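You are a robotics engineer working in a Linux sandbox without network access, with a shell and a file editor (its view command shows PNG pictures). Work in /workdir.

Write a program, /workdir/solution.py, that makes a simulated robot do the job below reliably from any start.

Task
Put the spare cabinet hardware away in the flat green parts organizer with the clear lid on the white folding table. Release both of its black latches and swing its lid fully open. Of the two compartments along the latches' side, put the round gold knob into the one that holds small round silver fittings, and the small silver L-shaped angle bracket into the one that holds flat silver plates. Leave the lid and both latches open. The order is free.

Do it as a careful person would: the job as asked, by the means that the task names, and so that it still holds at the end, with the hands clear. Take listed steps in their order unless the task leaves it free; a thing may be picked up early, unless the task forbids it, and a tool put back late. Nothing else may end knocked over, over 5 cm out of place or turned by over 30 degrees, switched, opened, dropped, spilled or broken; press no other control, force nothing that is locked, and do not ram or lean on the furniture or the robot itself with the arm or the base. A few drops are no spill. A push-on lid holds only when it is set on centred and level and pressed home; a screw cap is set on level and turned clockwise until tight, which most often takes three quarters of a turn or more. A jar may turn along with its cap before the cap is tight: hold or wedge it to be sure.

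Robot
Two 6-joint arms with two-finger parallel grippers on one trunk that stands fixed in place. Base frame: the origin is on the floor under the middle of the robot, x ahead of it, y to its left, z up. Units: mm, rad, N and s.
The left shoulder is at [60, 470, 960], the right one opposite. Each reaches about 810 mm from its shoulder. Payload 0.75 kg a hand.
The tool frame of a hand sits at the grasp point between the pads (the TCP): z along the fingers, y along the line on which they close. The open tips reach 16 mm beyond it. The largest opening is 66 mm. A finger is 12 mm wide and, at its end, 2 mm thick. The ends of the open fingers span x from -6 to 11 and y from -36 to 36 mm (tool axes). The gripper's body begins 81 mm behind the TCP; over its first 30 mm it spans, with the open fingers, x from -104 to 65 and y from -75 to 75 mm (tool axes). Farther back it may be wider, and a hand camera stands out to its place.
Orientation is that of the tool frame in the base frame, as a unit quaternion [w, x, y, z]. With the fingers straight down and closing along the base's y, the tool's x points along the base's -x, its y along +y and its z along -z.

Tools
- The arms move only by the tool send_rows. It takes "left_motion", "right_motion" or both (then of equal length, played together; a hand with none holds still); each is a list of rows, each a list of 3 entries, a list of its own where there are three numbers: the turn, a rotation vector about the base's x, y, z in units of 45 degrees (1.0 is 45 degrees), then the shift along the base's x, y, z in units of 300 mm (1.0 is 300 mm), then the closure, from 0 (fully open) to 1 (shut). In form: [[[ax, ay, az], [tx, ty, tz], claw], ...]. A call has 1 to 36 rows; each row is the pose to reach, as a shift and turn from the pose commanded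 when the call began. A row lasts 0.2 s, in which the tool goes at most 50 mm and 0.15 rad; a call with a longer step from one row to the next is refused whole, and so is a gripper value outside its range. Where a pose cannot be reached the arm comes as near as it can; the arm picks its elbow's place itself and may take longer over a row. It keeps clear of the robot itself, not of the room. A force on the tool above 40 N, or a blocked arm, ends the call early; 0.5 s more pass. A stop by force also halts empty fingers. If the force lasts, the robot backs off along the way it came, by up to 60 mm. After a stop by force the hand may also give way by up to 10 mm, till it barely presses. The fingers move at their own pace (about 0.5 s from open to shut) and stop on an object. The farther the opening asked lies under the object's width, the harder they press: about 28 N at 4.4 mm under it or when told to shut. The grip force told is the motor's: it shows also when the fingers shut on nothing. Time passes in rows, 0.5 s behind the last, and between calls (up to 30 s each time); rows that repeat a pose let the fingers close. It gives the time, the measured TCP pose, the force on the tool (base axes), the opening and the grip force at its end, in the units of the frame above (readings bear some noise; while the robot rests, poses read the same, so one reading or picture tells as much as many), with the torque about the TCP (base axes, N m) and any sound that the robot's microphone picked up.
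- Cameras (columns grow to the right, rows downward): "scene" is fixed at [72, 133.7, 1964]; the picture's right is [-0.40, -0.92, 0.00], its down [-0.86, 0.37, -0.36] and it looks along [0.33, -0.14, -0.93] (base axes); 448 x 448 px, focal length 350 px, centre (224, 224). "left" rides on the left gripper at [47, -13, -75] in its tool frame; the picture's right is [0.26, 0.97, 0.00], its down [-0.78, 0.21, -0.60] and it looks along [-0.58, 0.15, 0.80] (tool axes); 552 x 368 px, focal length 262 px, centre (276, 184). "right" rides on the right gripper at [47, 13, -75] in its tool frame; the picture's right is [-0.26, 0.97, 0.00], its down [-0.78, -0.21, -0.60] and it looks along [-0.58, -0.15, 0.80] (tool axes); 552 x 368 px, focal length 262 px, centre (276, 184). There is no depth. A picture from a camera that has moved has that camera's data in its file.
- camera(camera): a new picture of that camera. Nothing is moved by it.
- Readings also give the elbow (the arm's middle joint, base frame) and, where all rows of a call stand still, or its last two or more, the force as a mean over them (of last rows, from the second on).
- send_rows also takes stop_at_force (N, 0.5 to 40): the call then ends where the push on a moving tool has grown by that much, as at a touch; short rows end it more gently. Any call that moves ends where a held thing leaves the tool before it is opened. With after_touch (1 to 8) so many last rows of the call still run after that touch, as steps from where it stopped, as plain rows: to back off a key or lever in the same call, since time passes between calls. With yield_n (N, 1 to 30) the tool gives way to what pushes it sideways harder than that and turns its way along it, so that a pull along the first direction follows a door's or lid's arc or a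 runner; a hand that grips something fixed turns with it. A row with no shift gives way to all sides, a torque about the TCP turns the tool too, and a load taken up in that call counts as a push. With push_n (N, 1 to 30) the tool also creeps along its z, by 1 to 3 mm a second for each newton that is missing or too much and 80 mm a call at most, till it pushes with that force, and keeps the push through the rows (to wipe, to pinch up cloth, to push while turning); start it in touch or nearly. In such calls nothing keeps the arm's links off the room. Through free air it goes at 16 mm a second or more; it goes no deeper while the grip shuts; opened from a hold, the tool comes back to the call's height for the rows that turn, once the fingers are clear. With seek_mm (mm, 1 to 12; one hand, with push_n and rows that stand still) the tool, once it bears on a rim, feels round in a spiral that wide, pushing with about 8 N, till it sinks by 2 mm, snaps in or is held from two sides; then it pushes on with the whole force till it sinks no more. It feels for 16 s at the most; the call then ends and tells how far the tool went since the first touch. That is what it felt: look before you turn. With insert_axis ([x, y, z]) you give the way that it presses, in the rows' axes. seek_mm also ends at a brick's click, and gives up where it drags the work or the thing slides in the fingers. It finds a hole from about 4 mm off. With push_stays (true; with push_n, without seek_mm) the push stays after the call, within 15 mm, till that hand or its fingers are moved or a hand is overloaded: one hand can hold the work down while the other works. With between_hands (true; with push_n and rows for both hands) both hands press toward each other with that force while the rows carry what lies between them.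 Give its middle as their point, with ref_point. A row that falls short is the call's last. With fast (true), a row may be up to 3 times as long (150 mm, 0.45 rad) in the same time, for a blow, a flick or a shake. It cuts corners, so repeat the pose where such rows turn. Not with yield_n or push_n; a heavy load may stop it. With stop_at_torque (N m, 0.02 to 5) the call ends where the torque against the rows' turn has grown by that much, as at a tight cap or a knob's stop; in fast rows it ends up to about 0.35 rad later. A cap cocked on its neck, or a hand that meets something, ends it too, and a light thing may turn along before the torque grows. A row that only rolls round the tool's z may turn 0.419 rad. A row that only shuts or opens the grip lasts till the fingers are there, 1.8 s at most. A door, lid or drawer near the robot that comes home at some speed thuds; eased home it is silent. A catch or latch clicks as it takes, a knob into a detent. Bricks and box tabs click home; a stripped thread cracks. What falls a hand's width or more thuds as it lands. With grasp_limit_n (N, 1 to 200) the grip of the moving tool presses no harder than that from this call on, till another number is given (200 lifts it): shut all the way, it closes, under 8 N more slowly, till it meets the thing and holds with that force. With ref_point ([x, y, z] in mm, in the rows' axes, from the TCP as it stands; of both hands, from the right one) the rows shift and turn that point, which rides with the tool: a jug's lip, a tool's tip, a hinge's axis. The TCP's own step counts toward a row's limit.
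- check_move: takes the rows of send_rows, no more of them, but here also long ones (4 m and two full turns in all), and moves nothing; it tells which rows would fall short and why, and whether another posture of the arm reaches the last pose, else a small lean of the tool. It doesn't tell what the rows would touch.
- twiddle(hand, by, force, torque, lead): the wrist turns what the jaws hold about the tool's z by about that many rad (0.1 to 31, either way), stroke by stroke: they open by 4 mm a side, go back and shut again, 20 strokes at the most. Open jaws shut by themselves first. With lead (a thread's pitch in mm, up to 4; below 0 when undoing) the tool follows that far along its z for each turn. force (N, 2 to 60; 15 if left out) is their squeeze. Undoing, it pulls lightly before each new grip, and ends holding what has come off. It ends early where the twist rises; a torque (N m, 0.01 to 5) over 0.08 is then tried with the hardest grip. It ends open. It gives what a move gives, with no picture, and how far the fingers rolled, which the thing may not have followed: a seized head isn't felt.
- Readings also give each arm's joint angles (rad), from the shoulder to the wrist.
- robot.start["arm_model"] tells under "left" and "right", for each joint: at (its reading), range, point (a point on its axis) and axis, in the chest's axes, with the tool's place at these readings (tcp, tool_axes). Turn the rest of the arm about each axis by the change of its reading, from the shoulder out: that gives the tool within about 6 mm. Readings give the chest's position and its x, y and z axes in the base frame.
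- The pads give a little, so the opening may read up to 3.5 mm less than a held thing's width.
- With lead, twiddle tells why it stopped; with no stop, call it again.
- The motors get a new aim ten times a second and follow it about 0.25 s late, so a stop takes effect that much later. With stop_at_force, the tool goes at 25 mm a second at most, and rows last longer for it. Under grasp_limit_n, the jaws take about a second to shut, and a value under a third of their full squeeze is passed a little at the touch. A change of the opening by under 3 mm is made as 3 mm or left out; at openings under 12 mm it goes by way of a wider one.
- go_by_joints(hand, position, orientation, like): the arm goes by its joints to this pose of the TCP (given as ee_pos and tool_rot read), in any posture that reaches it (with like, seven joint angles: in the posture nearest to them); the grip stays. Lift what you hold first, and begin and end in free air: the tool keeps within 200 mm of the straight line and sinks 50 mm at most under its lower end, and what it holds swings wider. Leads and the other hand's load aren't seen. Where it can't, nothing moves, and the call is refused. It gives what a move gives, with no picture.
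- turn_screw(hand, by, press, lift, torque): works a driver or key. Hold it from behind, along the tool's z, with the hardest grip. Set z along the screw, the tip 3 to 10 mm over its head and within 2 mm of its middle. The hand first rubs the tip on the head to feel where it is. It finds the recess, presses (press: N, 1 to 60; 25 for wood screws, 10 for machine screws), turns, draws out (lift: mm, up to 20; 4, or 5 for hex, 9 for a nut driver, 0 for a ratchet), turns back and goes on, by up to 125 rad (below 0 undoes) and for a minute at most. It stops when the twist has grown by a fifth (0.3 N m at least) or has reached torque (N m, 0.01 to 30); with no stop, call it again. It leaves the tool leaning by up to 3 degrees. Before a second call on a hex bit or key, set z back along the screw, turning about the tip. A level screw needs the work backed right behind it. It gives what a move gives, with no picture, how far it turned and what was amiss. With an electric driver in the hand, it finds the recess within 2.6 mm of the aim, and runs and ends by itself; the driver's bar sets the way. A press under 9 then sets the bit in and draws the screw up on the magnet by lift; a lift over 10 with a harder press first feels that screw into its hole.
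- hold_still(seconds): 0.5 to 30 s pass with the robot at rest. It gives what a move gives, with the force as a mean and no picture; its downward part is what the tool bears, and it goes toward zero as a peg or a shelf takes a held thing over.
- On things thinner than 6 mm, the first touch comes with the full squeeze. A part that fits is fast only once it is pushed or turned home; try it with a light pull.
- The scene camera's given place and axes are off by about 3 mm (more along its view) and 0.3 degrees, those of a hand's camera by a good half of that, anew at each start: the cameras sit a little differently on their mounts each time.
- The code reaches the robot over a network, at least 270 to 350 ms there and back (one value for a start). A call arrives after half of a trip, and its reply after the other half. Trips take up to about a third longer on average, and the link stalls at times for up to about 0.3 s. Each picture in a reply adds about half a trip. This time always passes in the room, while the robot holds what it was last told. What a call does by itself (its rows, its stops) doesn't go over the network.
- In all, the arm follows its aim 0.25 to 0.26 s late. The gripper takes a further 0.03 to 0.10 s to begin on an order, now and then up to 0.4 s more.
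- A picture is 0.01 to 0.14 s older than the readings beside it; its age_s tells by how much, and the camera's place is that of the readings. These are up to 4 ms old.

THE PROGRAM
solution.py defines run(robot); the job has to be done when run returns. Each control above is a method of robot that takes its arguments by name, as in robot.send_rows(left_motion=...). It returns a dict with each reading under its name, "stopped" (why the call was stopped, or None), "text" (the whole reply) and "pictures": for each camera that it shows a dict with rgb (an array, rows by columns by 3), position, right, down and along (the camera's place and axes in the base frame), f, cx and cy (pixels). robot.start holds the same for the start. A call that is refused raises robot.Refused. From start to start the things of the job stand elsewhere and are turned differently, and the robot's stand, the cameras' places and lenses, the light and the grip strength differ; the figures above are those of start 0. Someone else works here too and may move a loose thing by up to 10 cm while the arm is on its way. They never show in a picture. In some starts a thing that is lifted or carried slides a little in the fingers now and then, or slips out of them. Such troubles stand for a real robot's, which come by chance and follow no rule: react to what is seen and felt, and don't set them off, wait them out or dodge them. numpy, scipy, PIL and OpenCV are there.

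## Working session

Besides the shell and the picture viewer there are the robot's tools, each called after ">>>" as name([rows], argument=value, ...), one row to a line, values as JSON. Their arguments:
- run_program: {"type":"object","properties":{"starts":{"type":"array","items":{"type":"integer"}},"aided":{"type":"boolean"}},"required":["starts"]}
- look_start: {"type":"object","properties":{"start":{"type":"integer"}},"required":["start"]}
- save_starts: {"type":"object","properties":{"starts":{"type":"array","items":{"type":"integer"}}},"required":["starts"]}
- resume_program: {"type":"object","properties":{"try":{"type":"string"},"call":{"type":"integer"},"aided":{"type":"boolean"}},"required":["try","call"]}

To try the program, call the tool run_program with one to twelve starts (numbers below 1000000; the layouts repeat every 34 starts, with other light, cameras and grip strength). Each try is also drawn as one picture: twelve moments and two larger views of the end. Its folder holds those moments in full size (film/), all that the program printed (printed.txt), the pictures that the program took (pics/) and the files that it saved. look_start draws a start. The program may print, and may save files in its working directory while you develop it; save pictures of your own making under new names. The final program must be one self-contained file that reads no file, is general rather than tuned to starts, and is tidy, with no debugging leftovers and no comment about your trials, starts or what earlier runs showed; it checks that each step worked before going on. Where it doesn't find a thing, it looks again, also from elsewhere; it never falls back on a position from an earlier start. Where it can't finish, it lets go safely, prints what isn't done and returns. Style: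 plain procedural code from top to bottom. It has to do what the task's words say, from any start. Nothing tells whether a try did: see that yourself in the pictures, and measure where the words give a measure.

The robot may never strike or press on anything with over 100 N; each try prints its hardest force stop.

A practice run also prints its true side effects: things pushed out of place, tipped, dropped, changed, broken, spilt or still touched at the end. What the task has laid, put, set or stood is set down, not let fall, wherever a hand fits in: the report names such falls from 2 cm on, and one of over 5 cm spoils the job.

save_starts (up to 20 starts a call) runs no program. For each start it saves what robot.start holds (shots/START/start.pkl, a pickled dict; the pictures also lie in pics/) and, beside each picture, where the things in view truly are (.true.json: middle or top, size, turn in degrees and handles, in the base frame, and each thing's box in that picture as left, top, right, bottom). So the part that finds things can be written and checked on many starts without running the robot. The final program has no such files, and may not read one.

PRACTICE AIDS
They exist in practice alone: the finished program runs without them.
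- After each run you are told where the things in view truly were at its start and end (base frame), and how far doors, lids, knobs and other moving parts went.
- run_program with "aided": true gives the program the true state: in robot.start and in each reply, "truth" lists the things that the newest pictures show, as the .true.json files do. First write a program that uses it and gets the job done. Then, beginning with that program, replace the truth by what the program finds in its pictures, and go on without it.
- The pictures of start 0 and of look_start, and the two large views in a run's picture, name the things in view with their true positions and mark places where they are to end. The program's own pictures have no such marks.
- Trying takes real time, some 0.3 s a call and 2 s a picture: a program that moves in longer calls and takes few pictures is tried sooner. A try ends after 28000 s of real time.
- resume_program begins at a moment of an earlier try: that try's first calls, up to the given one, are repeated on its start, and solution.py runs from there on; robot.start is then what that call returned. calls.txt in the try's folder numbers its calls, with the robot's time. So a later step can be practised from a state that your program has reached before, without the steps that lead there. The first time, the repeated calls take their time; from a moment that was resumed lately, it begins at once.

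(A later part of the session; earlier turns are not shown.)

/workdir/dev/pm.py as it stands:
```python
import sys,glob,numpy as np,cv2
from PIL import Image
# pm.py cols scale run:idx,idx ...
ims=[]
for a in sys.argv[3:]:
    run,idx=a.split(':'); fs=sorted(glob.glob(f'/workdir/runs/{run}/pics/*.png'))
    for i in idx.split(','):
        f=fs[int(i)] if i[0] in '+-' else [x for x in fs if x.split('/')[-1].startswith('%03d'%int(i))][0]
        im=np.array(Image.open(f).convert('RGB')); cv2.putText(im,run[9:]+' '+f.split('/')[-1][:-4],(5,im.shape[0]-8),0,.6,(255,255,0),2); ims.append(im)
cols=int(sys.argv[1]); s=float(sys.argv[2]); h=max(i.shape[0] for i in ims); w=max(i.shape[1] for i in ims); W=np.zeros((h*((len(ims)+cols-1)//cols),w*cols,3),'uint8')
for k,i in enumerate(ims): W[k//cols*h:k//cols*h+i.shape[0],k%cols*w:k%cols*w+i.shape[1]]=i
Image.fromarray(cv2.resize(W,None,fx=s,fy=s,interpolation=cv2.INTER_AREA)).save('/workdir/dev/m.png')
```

View /workdir/runs/017_start1/film.png

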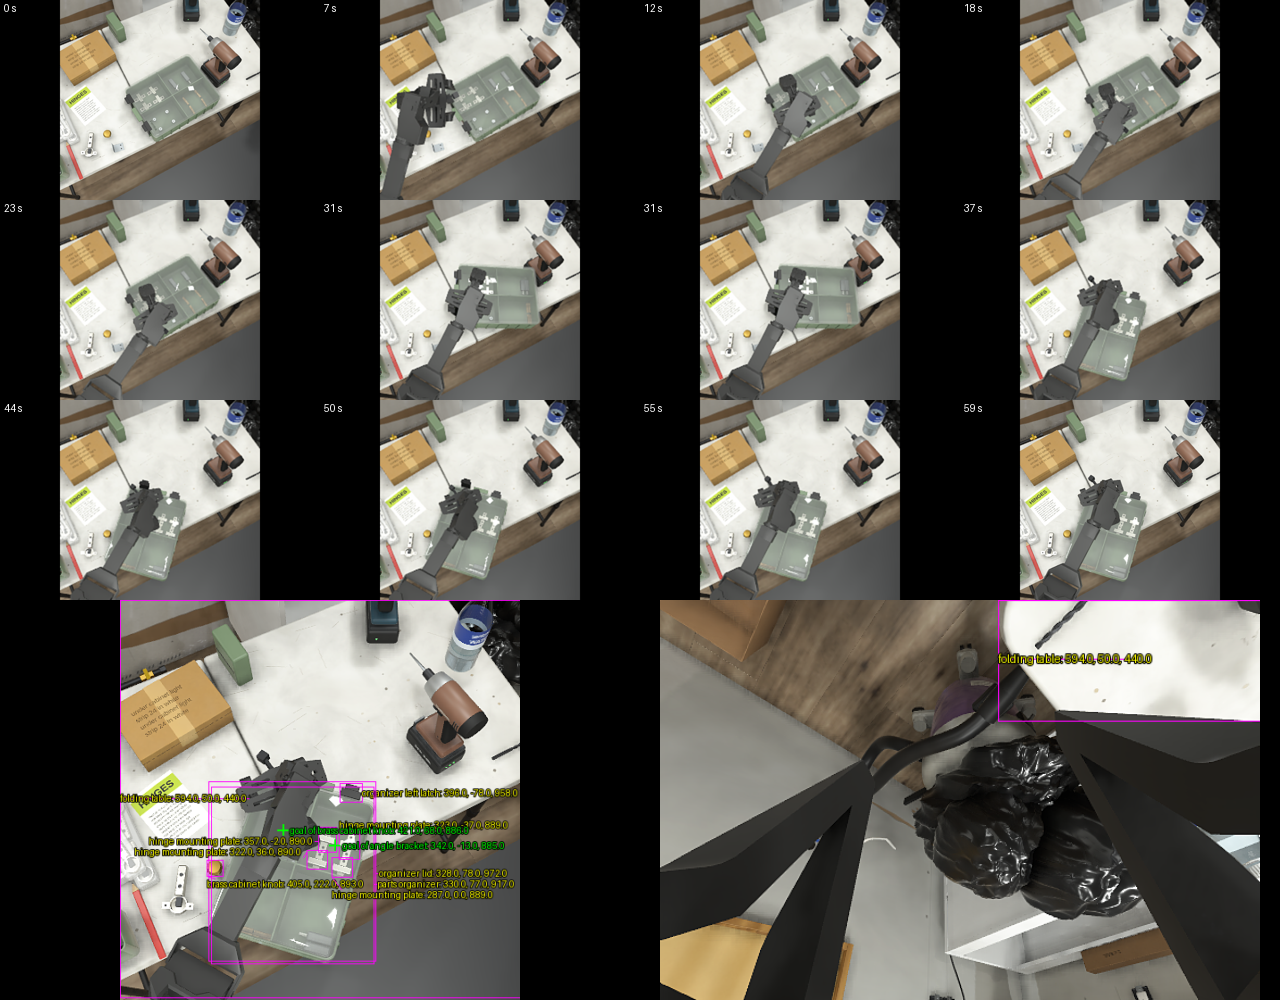

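```bash
cd /workdir; ls runs/017_start1/pics runs/017_start25/pics runs/017_start2/pics | tr '\n' ' '; python dev/pm.py 3 0.8 017_start1:-10,-9,-8,-7 017_start25:-4,-3,-2,-1 017_start2:-8; for s in 7 9 19; do echo "== $s"; cut -c1-160 runs/017_start$s/log.txt | grep -v sight; done
```

```text
runs/017_start1/pics: 000_left.json 000_left.png 000_right.json 000_right.png 000_scene.json 000_scene.png 004_left.json 004_left.png 006_left.json 006_left.png 007_left.json 007_left.png 017_left.json 017_left.png 022_left.json 022_left.png 028_left.json 028_left.png 037_left.json 037_left.png 040_left.json 040_left.png 042_left.json 042_left.png 048_left.json 048_left.png  runs/017_start2/pics: 000_left.json 000_left.png 000_right.json 000_right.png 000_scene.json 000_scene.png 004_right.json 004_right.png 007_right.json 007_right.png 008_right.json 008_right.png 018_right.json 018_right.png 020_right.json 020_right.png 023_right.json 023_right.png 029_right.json 029_right.png 030_right.json 030_right.png 035_right.json 035_right.png 042_right.json 042_right.png 044_right.json 044_right.png 054_right.json 054_right.png 057_right.json 057_right.png 059_right.json 059_right.png 065_right.json 065_right.png  runs/017_start25/pics: 000_left.json 000_left.png 000_right.json 000_right.png 000_scene.json 000_scene.png 004_right.json 004_right.png 006_right.json 006_right.png 007_right.json 007_right.png 015_right.json 015_right.png 017_right.json 017_right.png 020_right.json 020_right.png 024_right.json 024_right.png 025_right.json 025_right.png 030_right.json 030_right.png 035_right.json 035_right.png 036_right.json 036_right.png 039_right.json 039_right.png 040_right.json 040_right.png 045_right.json 045_right.png 047_right.json 047_right.png 050_right.json 050_right.png 054_right.json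 054_right.png == 7
    organizer 36856.50 [0.38999998569488525, 0.8399999737739563]
side 1 right cost 30 tilt 40
    angles 1 [0.98, 0.66, 0.28, 0.26, 0.2, 0.33, 0.33, 0.33, 0.31, 0.33, 0.32, 0.29, 0.26]
    latch 1 0.00 0.98
set 6.3 right t 19.4 tip [131.8  67.7 980. ] F [10.3, 11.1, 0.0] w 8.1   
pressed 4.0 right t 21.8 tip [131.5  67.9 977.8] F [7.7, 9.7, 18.2] w 6.9   
lean 4.1 right t 23.4 tip [131.6  68.1 977.9] F [-0.2, 1.7, 18.1] w 7.2   
lean 4.4 right t 25.0 tip [133.4  68.7 979. ] F [11.9, 14.9, 24.1] w 20.2   
      TRUE left latch 0 right latch 0 lid -0 moved [-0.2  2. ] 0.0
lean 4.1 right t 27.1 tip [136.8  69.2 979.4] F [6.8, 8.6, 19.9] w 36.5   
      TRUE left latch 0 right latch 12 lid -0 moved [-0.2  2. ] 0.0
lean 4.4 right t 29.0 tip [142.6  69.5 979.9] F [16.9, 18.5, 23.4] w 49.4   
      TRUE left latch 0 right latch 25 lid -0 moved [-1.2  2.1] 0.1
    angles 1 [0.47, 0.7, 0.81, 0.77, 0.95, 1.0, 1.0, 0.92, 0.94, 0.96, 0.92, 0.92, 0.89]
    latch 1 25.00 1.00
flat right t 41.8 tip [193.   62.  958.8] F [10.3, 18.4, 14.1] w 0.0   
      TRUE left latch 0 right latch 60 lid -0 moved [2.7 1.7] -0.6
    angles 1 [0.42, 0.68, 0.71, 0.7, 0.77, 0.77, 0.85, 0.92, 0.99, 1.0, 1.0, 1.0, 1.0]
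    latch 1 45.00 1.00
side -1 right cost 13 tilt 8
    angles -1 [0.51, 0.45, 0.17, 0.21, 0.22, 0.05, 0.02, -0.01, -0.01, 0.0, 0.08, 0.07, -0.09]
    latch -1 0.00 0.51
set 5.9 right t 59.3 tip [132.2 -66.1 982.1] F [11.4, 12.5, 4.8] w 7.5   
pressed 4.2 right t 61.6 tip [132.  -65.6 979.8] F [10.1, 10.9, 22.8] w 6.8   
lean 4.0 right t 63.0 tip [134.7 -63.7 980. ] F [12.3, 15.1, 25.0] w 23.9   
      TRUE left latch 9 right latch 60 lid -0 moved [7.1 4. ] -1.7
lean 4.4 right t 65.0 tip [138.6 -62.6 981. ] F [14.6, 18.0, 25.0] w 36.9   
      TRUE left latch 23 right latch 60 lid -0 moved [5.  4.7] -1.7
lean 4.8 right t 66.9 tip [144.2 -61.8 981.8] F [-1.7, 1.5, 13.3] w 49.3   
      TRUE left latch 32 right latch 60 lid -0 moved [4.  4.6] -1.7
    angles -1 [0.25, 0.32, 0.33, 0.49, 0.49, 0.76, 0.88, 0.9, 0.83, 0.72, 0.49, 0.37, 0.38]
    latch -1 35.00 0.90
flat right t 78.5 tip [204.4 -65.2 942.5] F [7.4, 9.6, 3.2] w 0.0   
      TRUE left latch 60 right latch 60 lid -0 moved [2. 6.] -1.1
    angles -1 [0.08, 0.19, 0.2, 0.06, 0.22, 0.26, 0.35, 0.41, 0.57, 0.64, 0.74, 0.87, 0.84]
    latch -1 55.00 0.87
== 9
    organizer 35732.51 [0.8600000143051147, 0.30000001192092896]
side 1 left cost 26 tilt 31
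    angles 1 [0.99, 0.43, 0.22, 0.15, 0.16, 0.18, 0.19, 0.18, 0.17, 0.21, 0.26, 0.32, 0.37]
    latch 1 0.00 0.99
set 6.1 left t 18.4 tip [130.7  67.9 982.5] F [10.2, -21.2, 2.3] w 8.1   
pressed 3.7 left t 20.6 tip [130.7  67.4 972.4] F [4.1, -14.2, 15.6] w 7.8   
lean 3.7 left t 22.0 tip [130.4  68.  972.7] F [-0.1, -9.5, 20.6] w 7.5   
lean 4.3 left t 23.4 tip [130.4  67.3 973.2] F [-3.1, -2.5, 21.0] w 7.8   
lean 4.4 left t 24.9 tip [129.9  67.2 974.3] F [5.4, -18.6, 24.7] w 18.8   
      TRUE left latch 0 right latch 0 lid -0 moved [1.2 0.3] -0.6
lean 4.4 left t 26.8 tip [134.4  66.5 974.4] F [8.1, -23.2, 24.7] w 37.4   
      TRUE left latch 0 right latch 12 lid -0 moved [3.5 0.4] -1.1
lean 4.4 left t 28.7 tip [139.4  65.7 975.2] F [8.8, -22.7, 25.4] w 49.9   
      TRUE left latch 0 right latch 24 lid -0 moved [2.5 0.5] -1.1
    angles 1 [0.3, 0.67, 0.67, 0.72, 1.0, 1.0, 0.91, 0.69, 0.6, 0.5, 0.44, 0.42, 0.45]
    latch 1 20.00 1.00
flat left t 39.8 tip [205.5  65.3 944.7] F [5.3, -10.5, 3.5] w 0.0   
      TRUE left latch 0 right latch 60 lid -0 moved [8.2 4. ] -1.8
    angles 1 [0.19, 0.51, 0.56, 0.45, 0.47, 0.5, 0.64, 0.64, 0.73, 0.87, 0.96, 1.0, 1.0]
    latch 1 55.00 1.00
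side -1 left cost 31 tilt 45
    angles -1 [1.0, 0.49, 0.31, 0.27, 0.31, 0.31, 0.31, 0.33, 0.33, 0.36, 0.33, 0.32, 0.31]
    latch -1 0.00 1.00
set 5.4 left t 51.7 tip [128.8 -62.5 986.9] F [0.2, -2.8, -6.7] w 7.5   
pressed 3.3 left t 54.0 tip [126.9 -64.8 976. ] F [10.3, -16.8, 8.9] w 7.5   
lean 3.3 left t 55.4 tip [128.6 -66.2 976.7] F [10.3, -12.8, 19.4] w 7.5   
lean 3.6 left t 56.8 tip [130.  -66.3 977.1] F [-2.3, 5.3, 18.1] w 7.5   
lean 4.1 left t 58.2 tip [129.9 -64.5 977.7] F [12.2, -17.9, 26.2] w 23.8   
      TRUE left latch 0 right latch 60 lid -0 moved [12.2  0.4] 0.0
lean 4.2 left t 60.1 tip [132.7 -62.5 978.8] F [7.1, -16.0, 23.4] w 35.4   
      TRUE left latch 0 right latch 60 lid -0 moved [18.7 -4.2] 2.3
lean 4.9 left t 62.1 tip [137.1 -61.7 977.7] F [6.4, -14.9, 23.2] w 47.0   
      TRUE left latch 0 right latch 60 lid -0 moved [26.1 -9.2] 4.1
    angles -1 [0.98, 1.0, 0.49, -1.0, -1.0, -1.0, -1.0, -1.0, -1.0, -1.0, -1.0, -1.0, -1.0]
    latch -1 5.00 1.00
== 19
    organizer 36281.67 [0.8999999761581421, 0.3100000023841858]
side 1 left cost 5 tilt 6
    angles 1 [0.96, 0.56, 0.24, 0.25, 0.21, 0.2, 0.2, 0.19, 0.14, 0.11, 0.07, 0.07, 0.08]
    latch 1 0.00 0.96
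set 5.6 left t 14.2 tip [130.8  65.6 982.1] F [-11.3, 16.9, -5.9] w 8.8   
pressed 4.4 left t 16.4 tip [129.9  63.9 974.3] F [6.1, -7.5, 24.7] w 8.0   
lean 3.6 left t 17.9 tip [129.5  63.6 975.1] F [10.5, -20.1, 24.7] w 22.4   
      TRUE left latch 0 right latch 0 lid -0 moved [-1.  0.] 0.0
lean 4.1 left t 19.8 tip [132.8  65.2 975.9] F [11.7, -20.9, 26.5] w 33.6   
      TRUE left latch 0 right latch 0 lid -0 moved [8.  2.4] -0.6
lean 4.8 left t 21.7 tip [138.2  64.9 975.8] F [10.2, -19.8, 25.0] w 48.6   
      TRUE left latch 0 right latch 15 lid -0 moved [7.  2.4] -0.6
    angles 1 [0.5, 0.49, 0.59, 1.0, 1.0, 0.82, 0.57, 0.41, 0.3, 0.27, 0.29, 0.37, 0.35]
    latch 1 15.00 1.00
flat left t 32.8 tip [207.2  64.9 935.1] F [10.6, -12.9, 1.0] w 0.0   
      TRUE left latch 0 right latch 60 lid -0 moved [5.9 3.2] -1.7
    angles 1 [0.19, 0.26, 0.3, 0.21, 0.39, 0.49, 0.51, 0.55, 0.63, 0.77, 0.9, 0.95, 0.98]
    latch 1 60.00 0.98
side -1 left cost 21 tilt 21
    angles -1 [0.97, 0.44, 0.24, 0.17, 0.14, 0.15, 0.17, 0.15, 0.14, 0.14, 0.14, 0.13, 0.12]
    latch -1 0.00 0.97
set 6.1 left t 49.5 tip [131.2 -64.6 978.9] F [9.4, -13.2, 1.7] w 8.4   
pressed 3.9 left t 51.8 tip [131.3 -64.8 977.7] F [6.1, -11.8, 18.8] w 8.0   
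lean 4.2 left t 53.3 tip [130.3 -64.4 977.9] F [1.2, -3.8, 19.9] w 8.0   
lean 4.3 left t 54.7 tip [131.7 -66.4 979.3] F [7.1, -13.4, 22.3] w 20.6   
      TRUE left latch 0 right latch 60 lid -0 moved [4.9 2.2] -1.7
lean 4.3 left t 56.7 tip [136.  -66.9 979.3] F [12.9, -19.4, 24.0] w 36.8   
      TRUE left latch 14 right latch 60 lid -0 moved [3.9 2.2] -1.7
lean 4.7 left t 58.6 tip [141.4 -67.6 979.8] F [12.9, -21.0, 26.2] w 49.0   
      TRUE left latch 26 right latch 60 lid -0 moved [3.9 1.2] -1.7
    angles -1 [0.3, 0.55, 0.58, 0.53, 0.95, 1.0, 1.0, 0.74, 0.62, 0.53, 0.45, 0.41, 0.39]
    latch -1 25.00 1.00
flat left t 69.7 tip [198.  -64.1 954.4] F [8.7, -16.1, 14.4] w 0.0   
      TRUE left latch 60 right latch 60 lid -0 moved [15.9 -4.2] 1.7
    angles -1 [0.3, 0.51, 0.59, 0.42, 0.54, 0.58, 0.66, 0.78, 0.82, 0.88, 0.95, 0.97, 1.0]
    latch -1 60.00 1.00
```

View /workdir/dev/m.png

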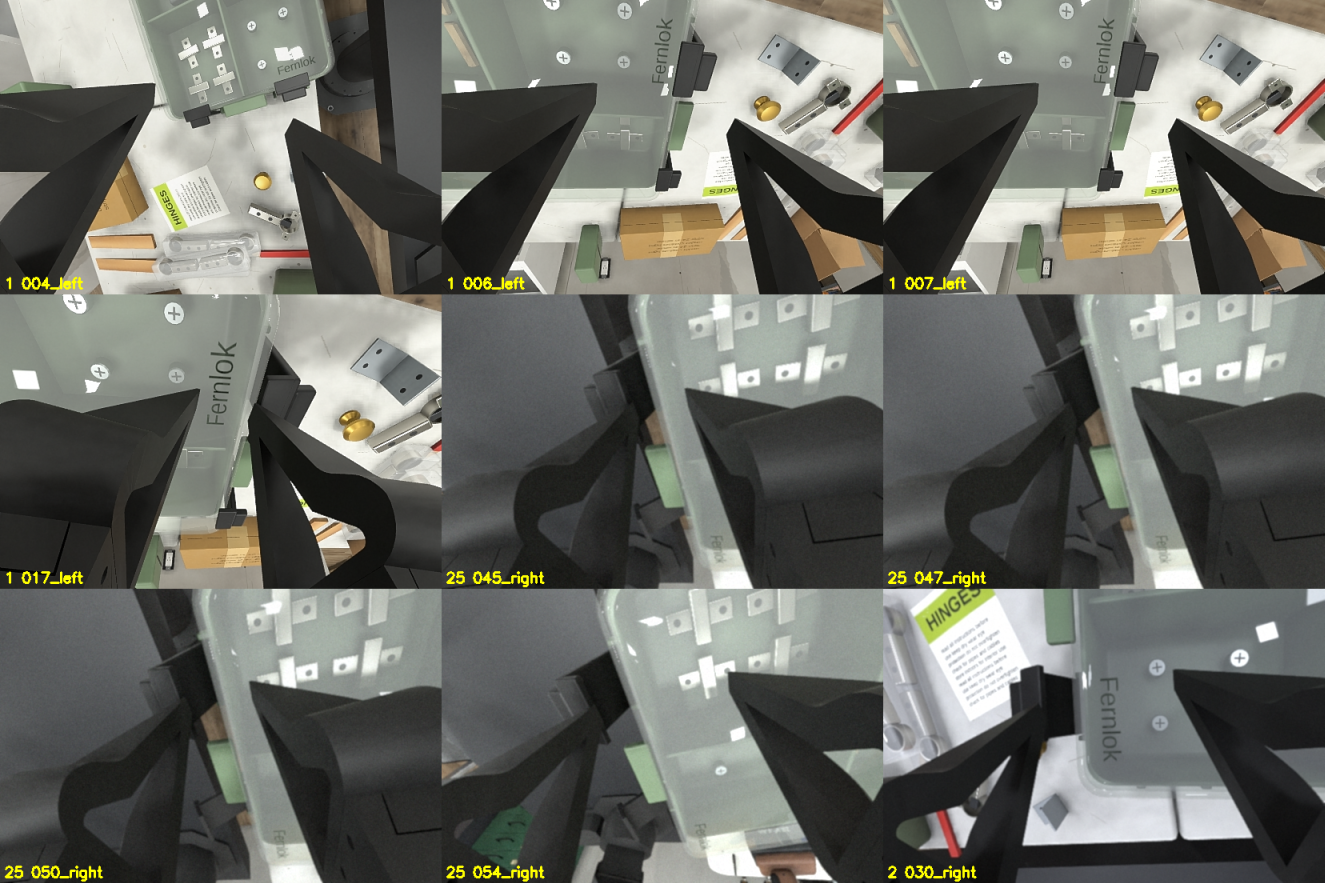

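```bash
cd /workdir; for s in 9 25; do echo "== $s"; cut -c1-230 runs/012_start$s/printed.txt | head -75; done; ls dev; for r in 005 006 007 008 009 010 011; do echo "-- $r"; wc -l runs/${r}_start1/printed.txt; done
```

```text
== 9
[('left latch', 0.0), ('right latch', 0.0), ('lid', -0.0)]
side 1 left 15.000000000000018 -9.260373897708881 (np.int64(-130), np.int64(75)) 0.0
hover right t 5.7 tip [-129.2   76.  1004. ] F [0.8, 0.2, 3.6] w 0.0   
hover left t 11.2 tip [133.1  66.7 998. ] F [2.5, -5.0, 5.1] w 0.0   
low right t 12.2 tip [-132.    75.1  978.4] F [4.3, 3.7, 5.6] w 0.0   
press right t 14.6 tip [-131.9   74.7  975.4] F [5.5, 5.5, 25.4] w 0.0   
low left t 16.6 tip [130.5  64.7 984.9] F [1.0, -2.4, -7.1] w 0.0   
down left t 18.3 tip [132.   66.5 976.5] F [11.6, -16.0, 10.2] w 0.0   
20 left t 19.5 tip [141.1  71.9 976.8] F [3.2, -11.5, -2.2] w 0.0   
       holder [-124.4   74.6  975.7] [2.7, 8.0, 22.2] 
30 left t 20.8 tip [147.3  76.2 977. ] F [2.5, -11.7, -5.4] w 0.0   
       holder [-118.1   75.5  976.1] [4.2, 12.2, 22.8] [('left latch', 0.0), ('right latch', 0.2), ('lid', -0.0)]
40 left t 22.9 tip [169.7  67.5 976.4] F [-3.6, 2.9, -3.6] w 0.0   
       holder [-115.1   76.2  975.6] [4.2, 13.2, 25.4] 
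50 left t 24.1 tip [177.7  66.9 976.2] F [7.1, -9.8, 2.9] w 0.0   
       holder [-115.2   76.4  975. ] [4.9, 13.6, 25.1] 
60 left t 25.3 tip [189.6  66.7 975.9] F [3.4, -5.3, 1.2] w 0.0   
       holder [-115.2   76.4  975. ] [4.4, 13.1, 25.6] [('left latch', 0.0), ('right latch', 40.4), ('lid', -0.0), ([489.0, -56.0], -170.0)]
70 left t 27.1 tip [201.   66.6 978.4] F [-10.4, 13.0, -6.1] w 0.0   
       holder [-115.2   76.4  975. ] [4.2, 13.2, 25.1] 
80 left t 28.3 tip [209.3  64.9 978.2] F [2.6, -4.8, 1.1] w 0.0   
       holder [-115.2   76.5  975.9] [3.8, 12.4, 24.4] 
90 left t 29.8 tip [218.9  65.7 977.2] F [6.2, -9.6, 2.6] w 0.0   
       holder [-115.2   76.5  975.9] [2.5, 12.0, 25.0] [('left latch', 0.0), ('right latch', 41.5), ('lid', -0.0), ([489.0, -57.0], -170.0)]
100 left t 31.6 tip [229.3  65.3 976. ] F [4.5, -6.8, 1.0] w 0.0   
       holder [-116.2   76.2  975.6] [7.7, 15.4, 28.9] 
110 left t 32.8 tip [238.4  65.5 975.8] F [7.0, -7.8, 1.8] w 0.0   
       holder [-116.2   76.2  975.6] [4.6, 13.2, 24.5] 
120 left t 34.0 tip [249.   66.1 972.9] F [9.5, -12.5, 1.4] w 0.0   
       holder [-116.2   76.2  975.6] [3.6, 12.7, 24.2] [('left latch', 0.0), ('right latch', 41.5), ('lid', -0.0), ([489.0, -57.0], -170.0)]
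up left t 35.9 tip [ 249.2   66.2 1023.6] F [-12.7, 17.7, -6.6] w 0.0   
up right t 37.3 tip [-128.4   69.6 1001.5] F [0.2, 0.6, -7.7] w 0.0   
anchored right t 38.3 tip [-128.2   69.6 1002.1] F [-8.3, -4.0, -3.7] w 0.0   
[ -2. -13.  -7.   3.   0.  -3.]
s1 [('left latch', 0.0), ('lid', -0.0), ([491.0, -63.0], -168.0)]
side -1 left 37.5 -6.419150401009096 (np.int64(-130), np.int64(-50)) 20.00000000000001
hover right t 40.7 tip [-131.4  -51.7 1003.1] F [-20.6, -11.3, -6.0] w 0.0   
hover left t 42.7 tip [ 128.5  -65.2 1007.3] F [-15.9, 18.1, -4.9] w 0.0   
low right t 43.9 tip [-131.2  -50.8  974.9] F [24.3, 13.0, 7.0] w 0.0   
press right t 46.3 tip [-131.9  -51.3  975.7] F [10.6, 5.9, 20.8] w 0.0   
low left t 49.4 tip [129.  -64.5 987.5] F [-2.0, 4.7, -7.2] w 0.0   
down left t 51.1 tip [127.7 -63.8 979.8] F [3.9, -8.6, 20.2] w 0.0   
20 left t 52.4 tip [135.8 -60.1 979.8] F [9.5, -13.9, 13.1] w 0.0   
       holder [-128.   -52.4  975.2] [7.8, 5.4, 24.7] 
30 left t 53.6 tip [141.4 -56.9 980.2] F [9.9, -15.7, 12.9] w 0.0   
       holder [-122.1  -52.4  974.9] [8.5, 8.5, 23.6] [('left latch', 0.1), ('lid', -0.0), ([487.0, -55.0], -167.0)]
40 left t 55.4 tip [148.1 -53.2 979.9] F [8.5, -17.0, 12.6] w 0.0   
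       holder [-116.5  -52.1  976.5] [9.8, 11.7, 24.4] 
50 left t 56.6 tip [153.3 -50.3 979.3] F [7.6, -18.4, 11.9] w 0.0   
       holder [-111.4  -50.8  976.2] [6.9, 13.8, 21.5] 
60 left t 58.0 tip [160.6 -50.2 981.2] F [0.3, -1.4, 1.3] w 0.0 stopped in row 2 (left hand): the force on the tool passed its limit at 40 N (the readings are from after the stop); the commanded pose is now the measured one  
       holder [-106.3  -49.   975.7] [-2.9, -1.5, -0.6] [('left latch', 4.4), ('lid', -0.0), ([478.0, -40.0], -166.0)]
up left t 59.9 tip [ 159.1  -49.3 1030.7] F [-14.3, 20.9, -7.5] w 0.0   
up right t 61.3 tip [-100.8  -58.8 1005.4] F [-12.1, -8.3, -7.4] w 0.0   
anchored right t 62.3 tip [-100.5  -58.7 1006. ] F [6.2, 4.0, 5.4] w 0.0   
[ -2. -13.  -7.   2.   0.  -3.]
s-1 [('left latch', 4.4), ('right latch', 41.6), ('lid', -0.0), ([478.0, -40.0], -165.0)]
left [ 0.1 -1.  -0.2]
under left t 79.1 tip [156.3  -5.1 963.4] F [-12.1, 10.3, 13.0] w 0.9   
4 left t 80.5 tip [ 151.     0.9 1006. ] F [0.5, 0.9, -8.3] w 0.0   
[('left latch', 4.4), ('right latch', 41.7), ('lid', -0.0), ([481.0, -49.0], -167.0)]
6 left t 82.3 tip [ 135.5   -0.8 1060. ] F [1.0, 0.8, -7.8] w 0.0   
[('left latch', 4.4), ('right latch', 41.7), ('lid', -0.0), ([481.0, -49.0], -167.0)]
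8 left t 84.1 tip [ 113.8   -2.7 1109.7] F [1.8, 0.6, -7.0] w 0.0   
[('left latch', 4.4), ('right latch', 41.7), ('lid', -0.0), ([481.0, -49.0], -167.0)]
lowered left t 86.2 tip [ 148.5    0.7 1030.2] F [0.9, -2.5, 5.0] w 0.0   
[('left latch', 4.4), ('right latch', 41.7), ('lid', -0.0), ([481.0, -49.0], -167.0)]
== 25
[('left latch', 0.0), ('right latch', 0.0), ('lid', -0.0)]
side 1 left 45.000000000000014 -6.556944621838423 (np.int64(-80), np.int64(75)) 0.0
hover right t 4.8 tip [ -81.8   73.3 1006.3] F [-15.7, -11.5, -5.4] w 0.0   
hover left t 11.5 tip [131.5  63.8 999.6] F [8.8, -22.6, 3.9] w 0.0   
low right t 12.7 tip [-79.5  76.1 976.4] F [18.8, 12.0, 4.6] w 0.0   
press right t 15.2 tip [-79.6  77.2 972.6] F [7.7, 6.4, 23.1] w 0.0   
low left t 18.3 tip [129.4  65.2 988.6] F [-2.9, 8.0, 2.0] w 0.0   
down left t 19.9 tip [127.3  67.7 977.3] F [8.2, -19.5, 15.6] w 0.0   
20 left t 21.1 tip [133.5  64.5 977.6] F [5.6, -3.3, 10.6] w 0.0   
       holder [-79.7  76.6 973.1] [4.4, 2.9, 23.1] 
30 left t 22.4 tip [134.4  61.5 978.9] F [3.3, 8.8, 7.0] w 0.0   
       holder [-79.7  76.6 973.1] [3.1, 3.1, 23.7] [('left latch', 0.0), ('right latch', 0.1), ('lid', -0.0), ([388.0, -119.0], -91.0)]
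40 left t 24.1 tip [135.2  59.3 979.6] F [10.9, -0.4, 8.3] w 0.0   
       holder [-79.8  76.5 974.1] [5.7, 4.7, 26.3] 
50 left t 25.4 tip [136.1  57.5 979. ] F [4.8, 14.5, 4.4] w 0.0   
       holder [-79.1  76.2 973.5] [3.0, 2.7, 24.5] 
60 left t 26.6 tip [138.5  56.5 979.5] F [12.3, 5.9, 6.6] w 0.0   
       holder [-77.2  74.7 973.8] [-0.9, 2.8, 24.2] [('left latch', 0.0), ('right latch', 0.2), ('lid', -0.0), ([386.0, -116.0], -91.0)]
70 left t 28.4 tip [140.2  55.  979. ] F [16.1, 5.9, 8.2] w 0.0   
       holder [-76.   73.6 973.5] [-1.6, 1.8, 24.3] 
80 left t 29.6 tip [141.6  53.5 979.9] F [16.2, 12.1, 6.4] w 0.0   
       holder [-74.   71.5 973.5] [-4.0, 1.4, 24.4] 
90 left t 30.9 tip [142.9  52.7 979.8] F [17.0, 16.2, 5.9] w 0.0   
       holder [-73.5  71.6 972.9] [-5.4, 1.5, 23.9] [('left latch', 0.0), ('right latch', 0.3), ('lid', -0.0), ([382.0, -113.0], -91.0)]
100 left t 32.7 tip [144.1  51.5 980.6] F [23.1, 8.0, 7.7] w 0.0   
       holder [-73.2  71.2 973.9] [-6.9, 1.4, 23.2] 
110 left t 33.9 tip [235.   63.6 959.9] F [-5.5, 13.4, 0.6] w 0.0   
       holder [-73.6  71.  973.9] [-4.2, 2.5, 23.9] 
120 left t 35.1 tip [245.1  64.1 961.3] F [-1.9, 7.2, 1.9] w 0.0   
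       holder [-73.8  70.9 973.9] [-5.6, 2.8, 24.3] [('left latch', 0.0), ('right latch', 59.9), ('lid', -0.0), ([381.0, -112.0], -91.0)]
up left t 37.1 tip [ 243.8   64.5 1001.5] F [-0.6, 1.3, -9.4] w 0.0   
up right t 38.5 tip [-76.7  78.5 984.2] F [-16.0, -9.7, -6.3] w 0.0   
anchored right t 39.6 tip [-77.   78.3 984.5] F [-6.7, -4.5, -1.7] w 0.0   
[ -2. -15.  -5.   4.  -1.  -5.]
s1 [('left latch', 0.0), ('right latch', 60.0), ('lid', -0.0), ([382.0, -113.0], -91.0)]
side -1 left 15.000000000000018 -7.890242849308224 (np.int64(-80), np.int64(-50)) 20.00000000000001
hover right t 42.1 tip [ -80.4  -50.3 1003.3] F [-15.4, -14.3, -5.2] w 0.0   
hover left t 48.3 tip [ 129.8  -60.9 1008.7] F [0.2, -4.4, -5.7] w 0.0   
low right t 49.6 tip [-79.3 -49.2 975.4] F [16.1, 15.5, 4.3] w 0.0   
press right t 52.0 tip [-79.2 -49.2 973.9] F [5.0, 4.4, 18.5] w 0.0   
low left t 54.2 tip [129.7 -64.7 984.3] F [-1.2, 4.1, -9.3] w 0.0   
down left t 55.9 tip [130.1 -65.  974.1] F [8.8, -20.0, 9.9] w 0.0   
20 left t 57.1 tip [139.1 -65.4 974.6] F [15.2, -25.2, 7.7] w 0.0   
       holder [-79.7 -50.7 974. ] [4.1, 2.0, 23.7] 
30 left t 58.3 tip [159.5 -64.  976. ] F [4.4, -10.5, 2.6] w 0.0   
       holder [-78.9 -51.4 973.4] [1.7, 0.7, 22.4] [('left latch', 23.0), ('right latch', 60.0), ('lid', -0.0), ([383.0, -111.0], -91.0)]
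40 left t 60.2 tip [170.3 -64.4 975.4] F [4.4, -11.6, 2.5] w 0.0   
       holder [-79.  -51.5 974. ] [2.2, 0.8, 24.6] 
50 left t 61.4 tip [180.7 -64.2 975.3] F [3.7, -11.6, 3.4] w 0.0   
       holder [-79.  -51.5 974. ] [0.4, 0.7, 23.7] 
60 left t 62.7 tip [190.8 -65.4 975.1] F [2.4, -6.0, 0.5] w 0.0   
       holder [-79.3 -51.7 974.2] [0.2, 0.2, 22.0] [('left latch', 44.5), ('right latch', 60.0), ('lid', -0.0), ([383.0, -111.0], -91.0)]
70 left t 64.6 tip [201.3 -63.4 977.3] F [2.2, -8.6, 2.1] w 0.0   
       holder [-79.  -51.9 973.8] [6.4, 4.7, 25.5] 
80 left t 65.8 tip [210.3 -63.7 978.2] F [5.1, -12.7, 4.2] w 0.0   
       holder [-79.3 -52.1 974. ] [5.0, 3.8, 24.6] 
90 left t 67.0 tip [220.3 -63.4 978.5] F [3.8, -11.6, 3.7] w 0.0   
       holder [-78.9 -51.8 974.4] [3.5, 3.5, 24.6] [('left latch', 44.5), ('right latch', 60.0), ('lid', -0.0), ([383.0, -111.0], -91.0)]
100 left t 68.8 tip [229.8 -63.2 980. ] F [3.5, -9.4, 4.4] w 0.0   
       holder [-79.3 -52.  974.6] [2.1, 2.0, 23.9] 
110 left t 70.1 tip [240.8 -63.8 980.4] F [3.7, -10.0, 3.9] w 0.0   
       holder [-79.1 -51.9 974.2] [2.1, 1.0, 23.6] 
120 left t 71.4 tip [251.  -64.3 981.3] F [0.6, -3.1, 2.9] w 0.0   
       holder [-79.1 -51.9 974.2] [2.0, 2.0, 22.9] [('left latch', 44.5), ('right latch', 60.0), ('lid', -0.0), ([383.0, -111.0], -91.0)]
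up left t 73.5 tip [ 250.3  -64.2 1030.2] F [-7.4, 22.0, -9.6] w 0.0   
up right t 74.7 tip [-79.3 -52.1 975.2] F [-15.0, -12.8, -4.3] w 0.0   
anchored right t 75.7 tip [-79.1 -52.1 974.8] F [-3.5, -3.7, 1.5] w 0.0   
[ -2. -17.  -2.   4.  -7.  -3.]
s-1 [('left latch', 44.5), ('right latch', 60.0), ('lid', -0.0), ([384.0, -110.0], -91.0)]
right [ 1.  -0.  -0.2]
under right t 89.0 tip [157.7   0.2 945. ] F [-4.0, 11.9, -5.7] w 0.0   
4 right t 90.2 tip [ 150.5   -2.7 1008.7] F [-0.5, -0.3, -9.1] w 0.0   
[('left latch', 44.5), ('right latch', 60.0), ('lid', 10.3), ([389.0, -110.0], -91.0)]
6 right t 92.0 tip [ 138.6    0.8 1060.7] F [-1.4, 0.0, -10.2] w 0.0   
[('left latch', 44.6), ('right latch', 60.0), ('lid', 19.3), ([389.0, -110.0], -91.0)]
all.py
ba1.py
base.py
e12.py
e13.py
e14.py
e15.py
e16.py
e17.py
fits.pkl
kin.py
m.png
m2.png
mont.py
mot.py
pm.py
sheet0.png
sheet1.png
sheet2.png
t1.py
t2.py
t3.py
t4.py
t5.py
tab.py
v1.py
v2.py
v3.py
v4.py
v5.py
v6.py
v7.py
z.png
z0.png
zoom.py
-- 005
36 runs/005_start1/printed.txt
-- 006
23 runs/006_start1/printed.txt
-- 007
47 runs/007_start1/printed.txt
-- 008
92 runs/008_start1/printed.txt
-- 009
22 runs/009_start1/printed.txt
-- 010
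11 runs/010_start1/printed.txt
-- 011
17 runs/011_start1/printed.txt
```

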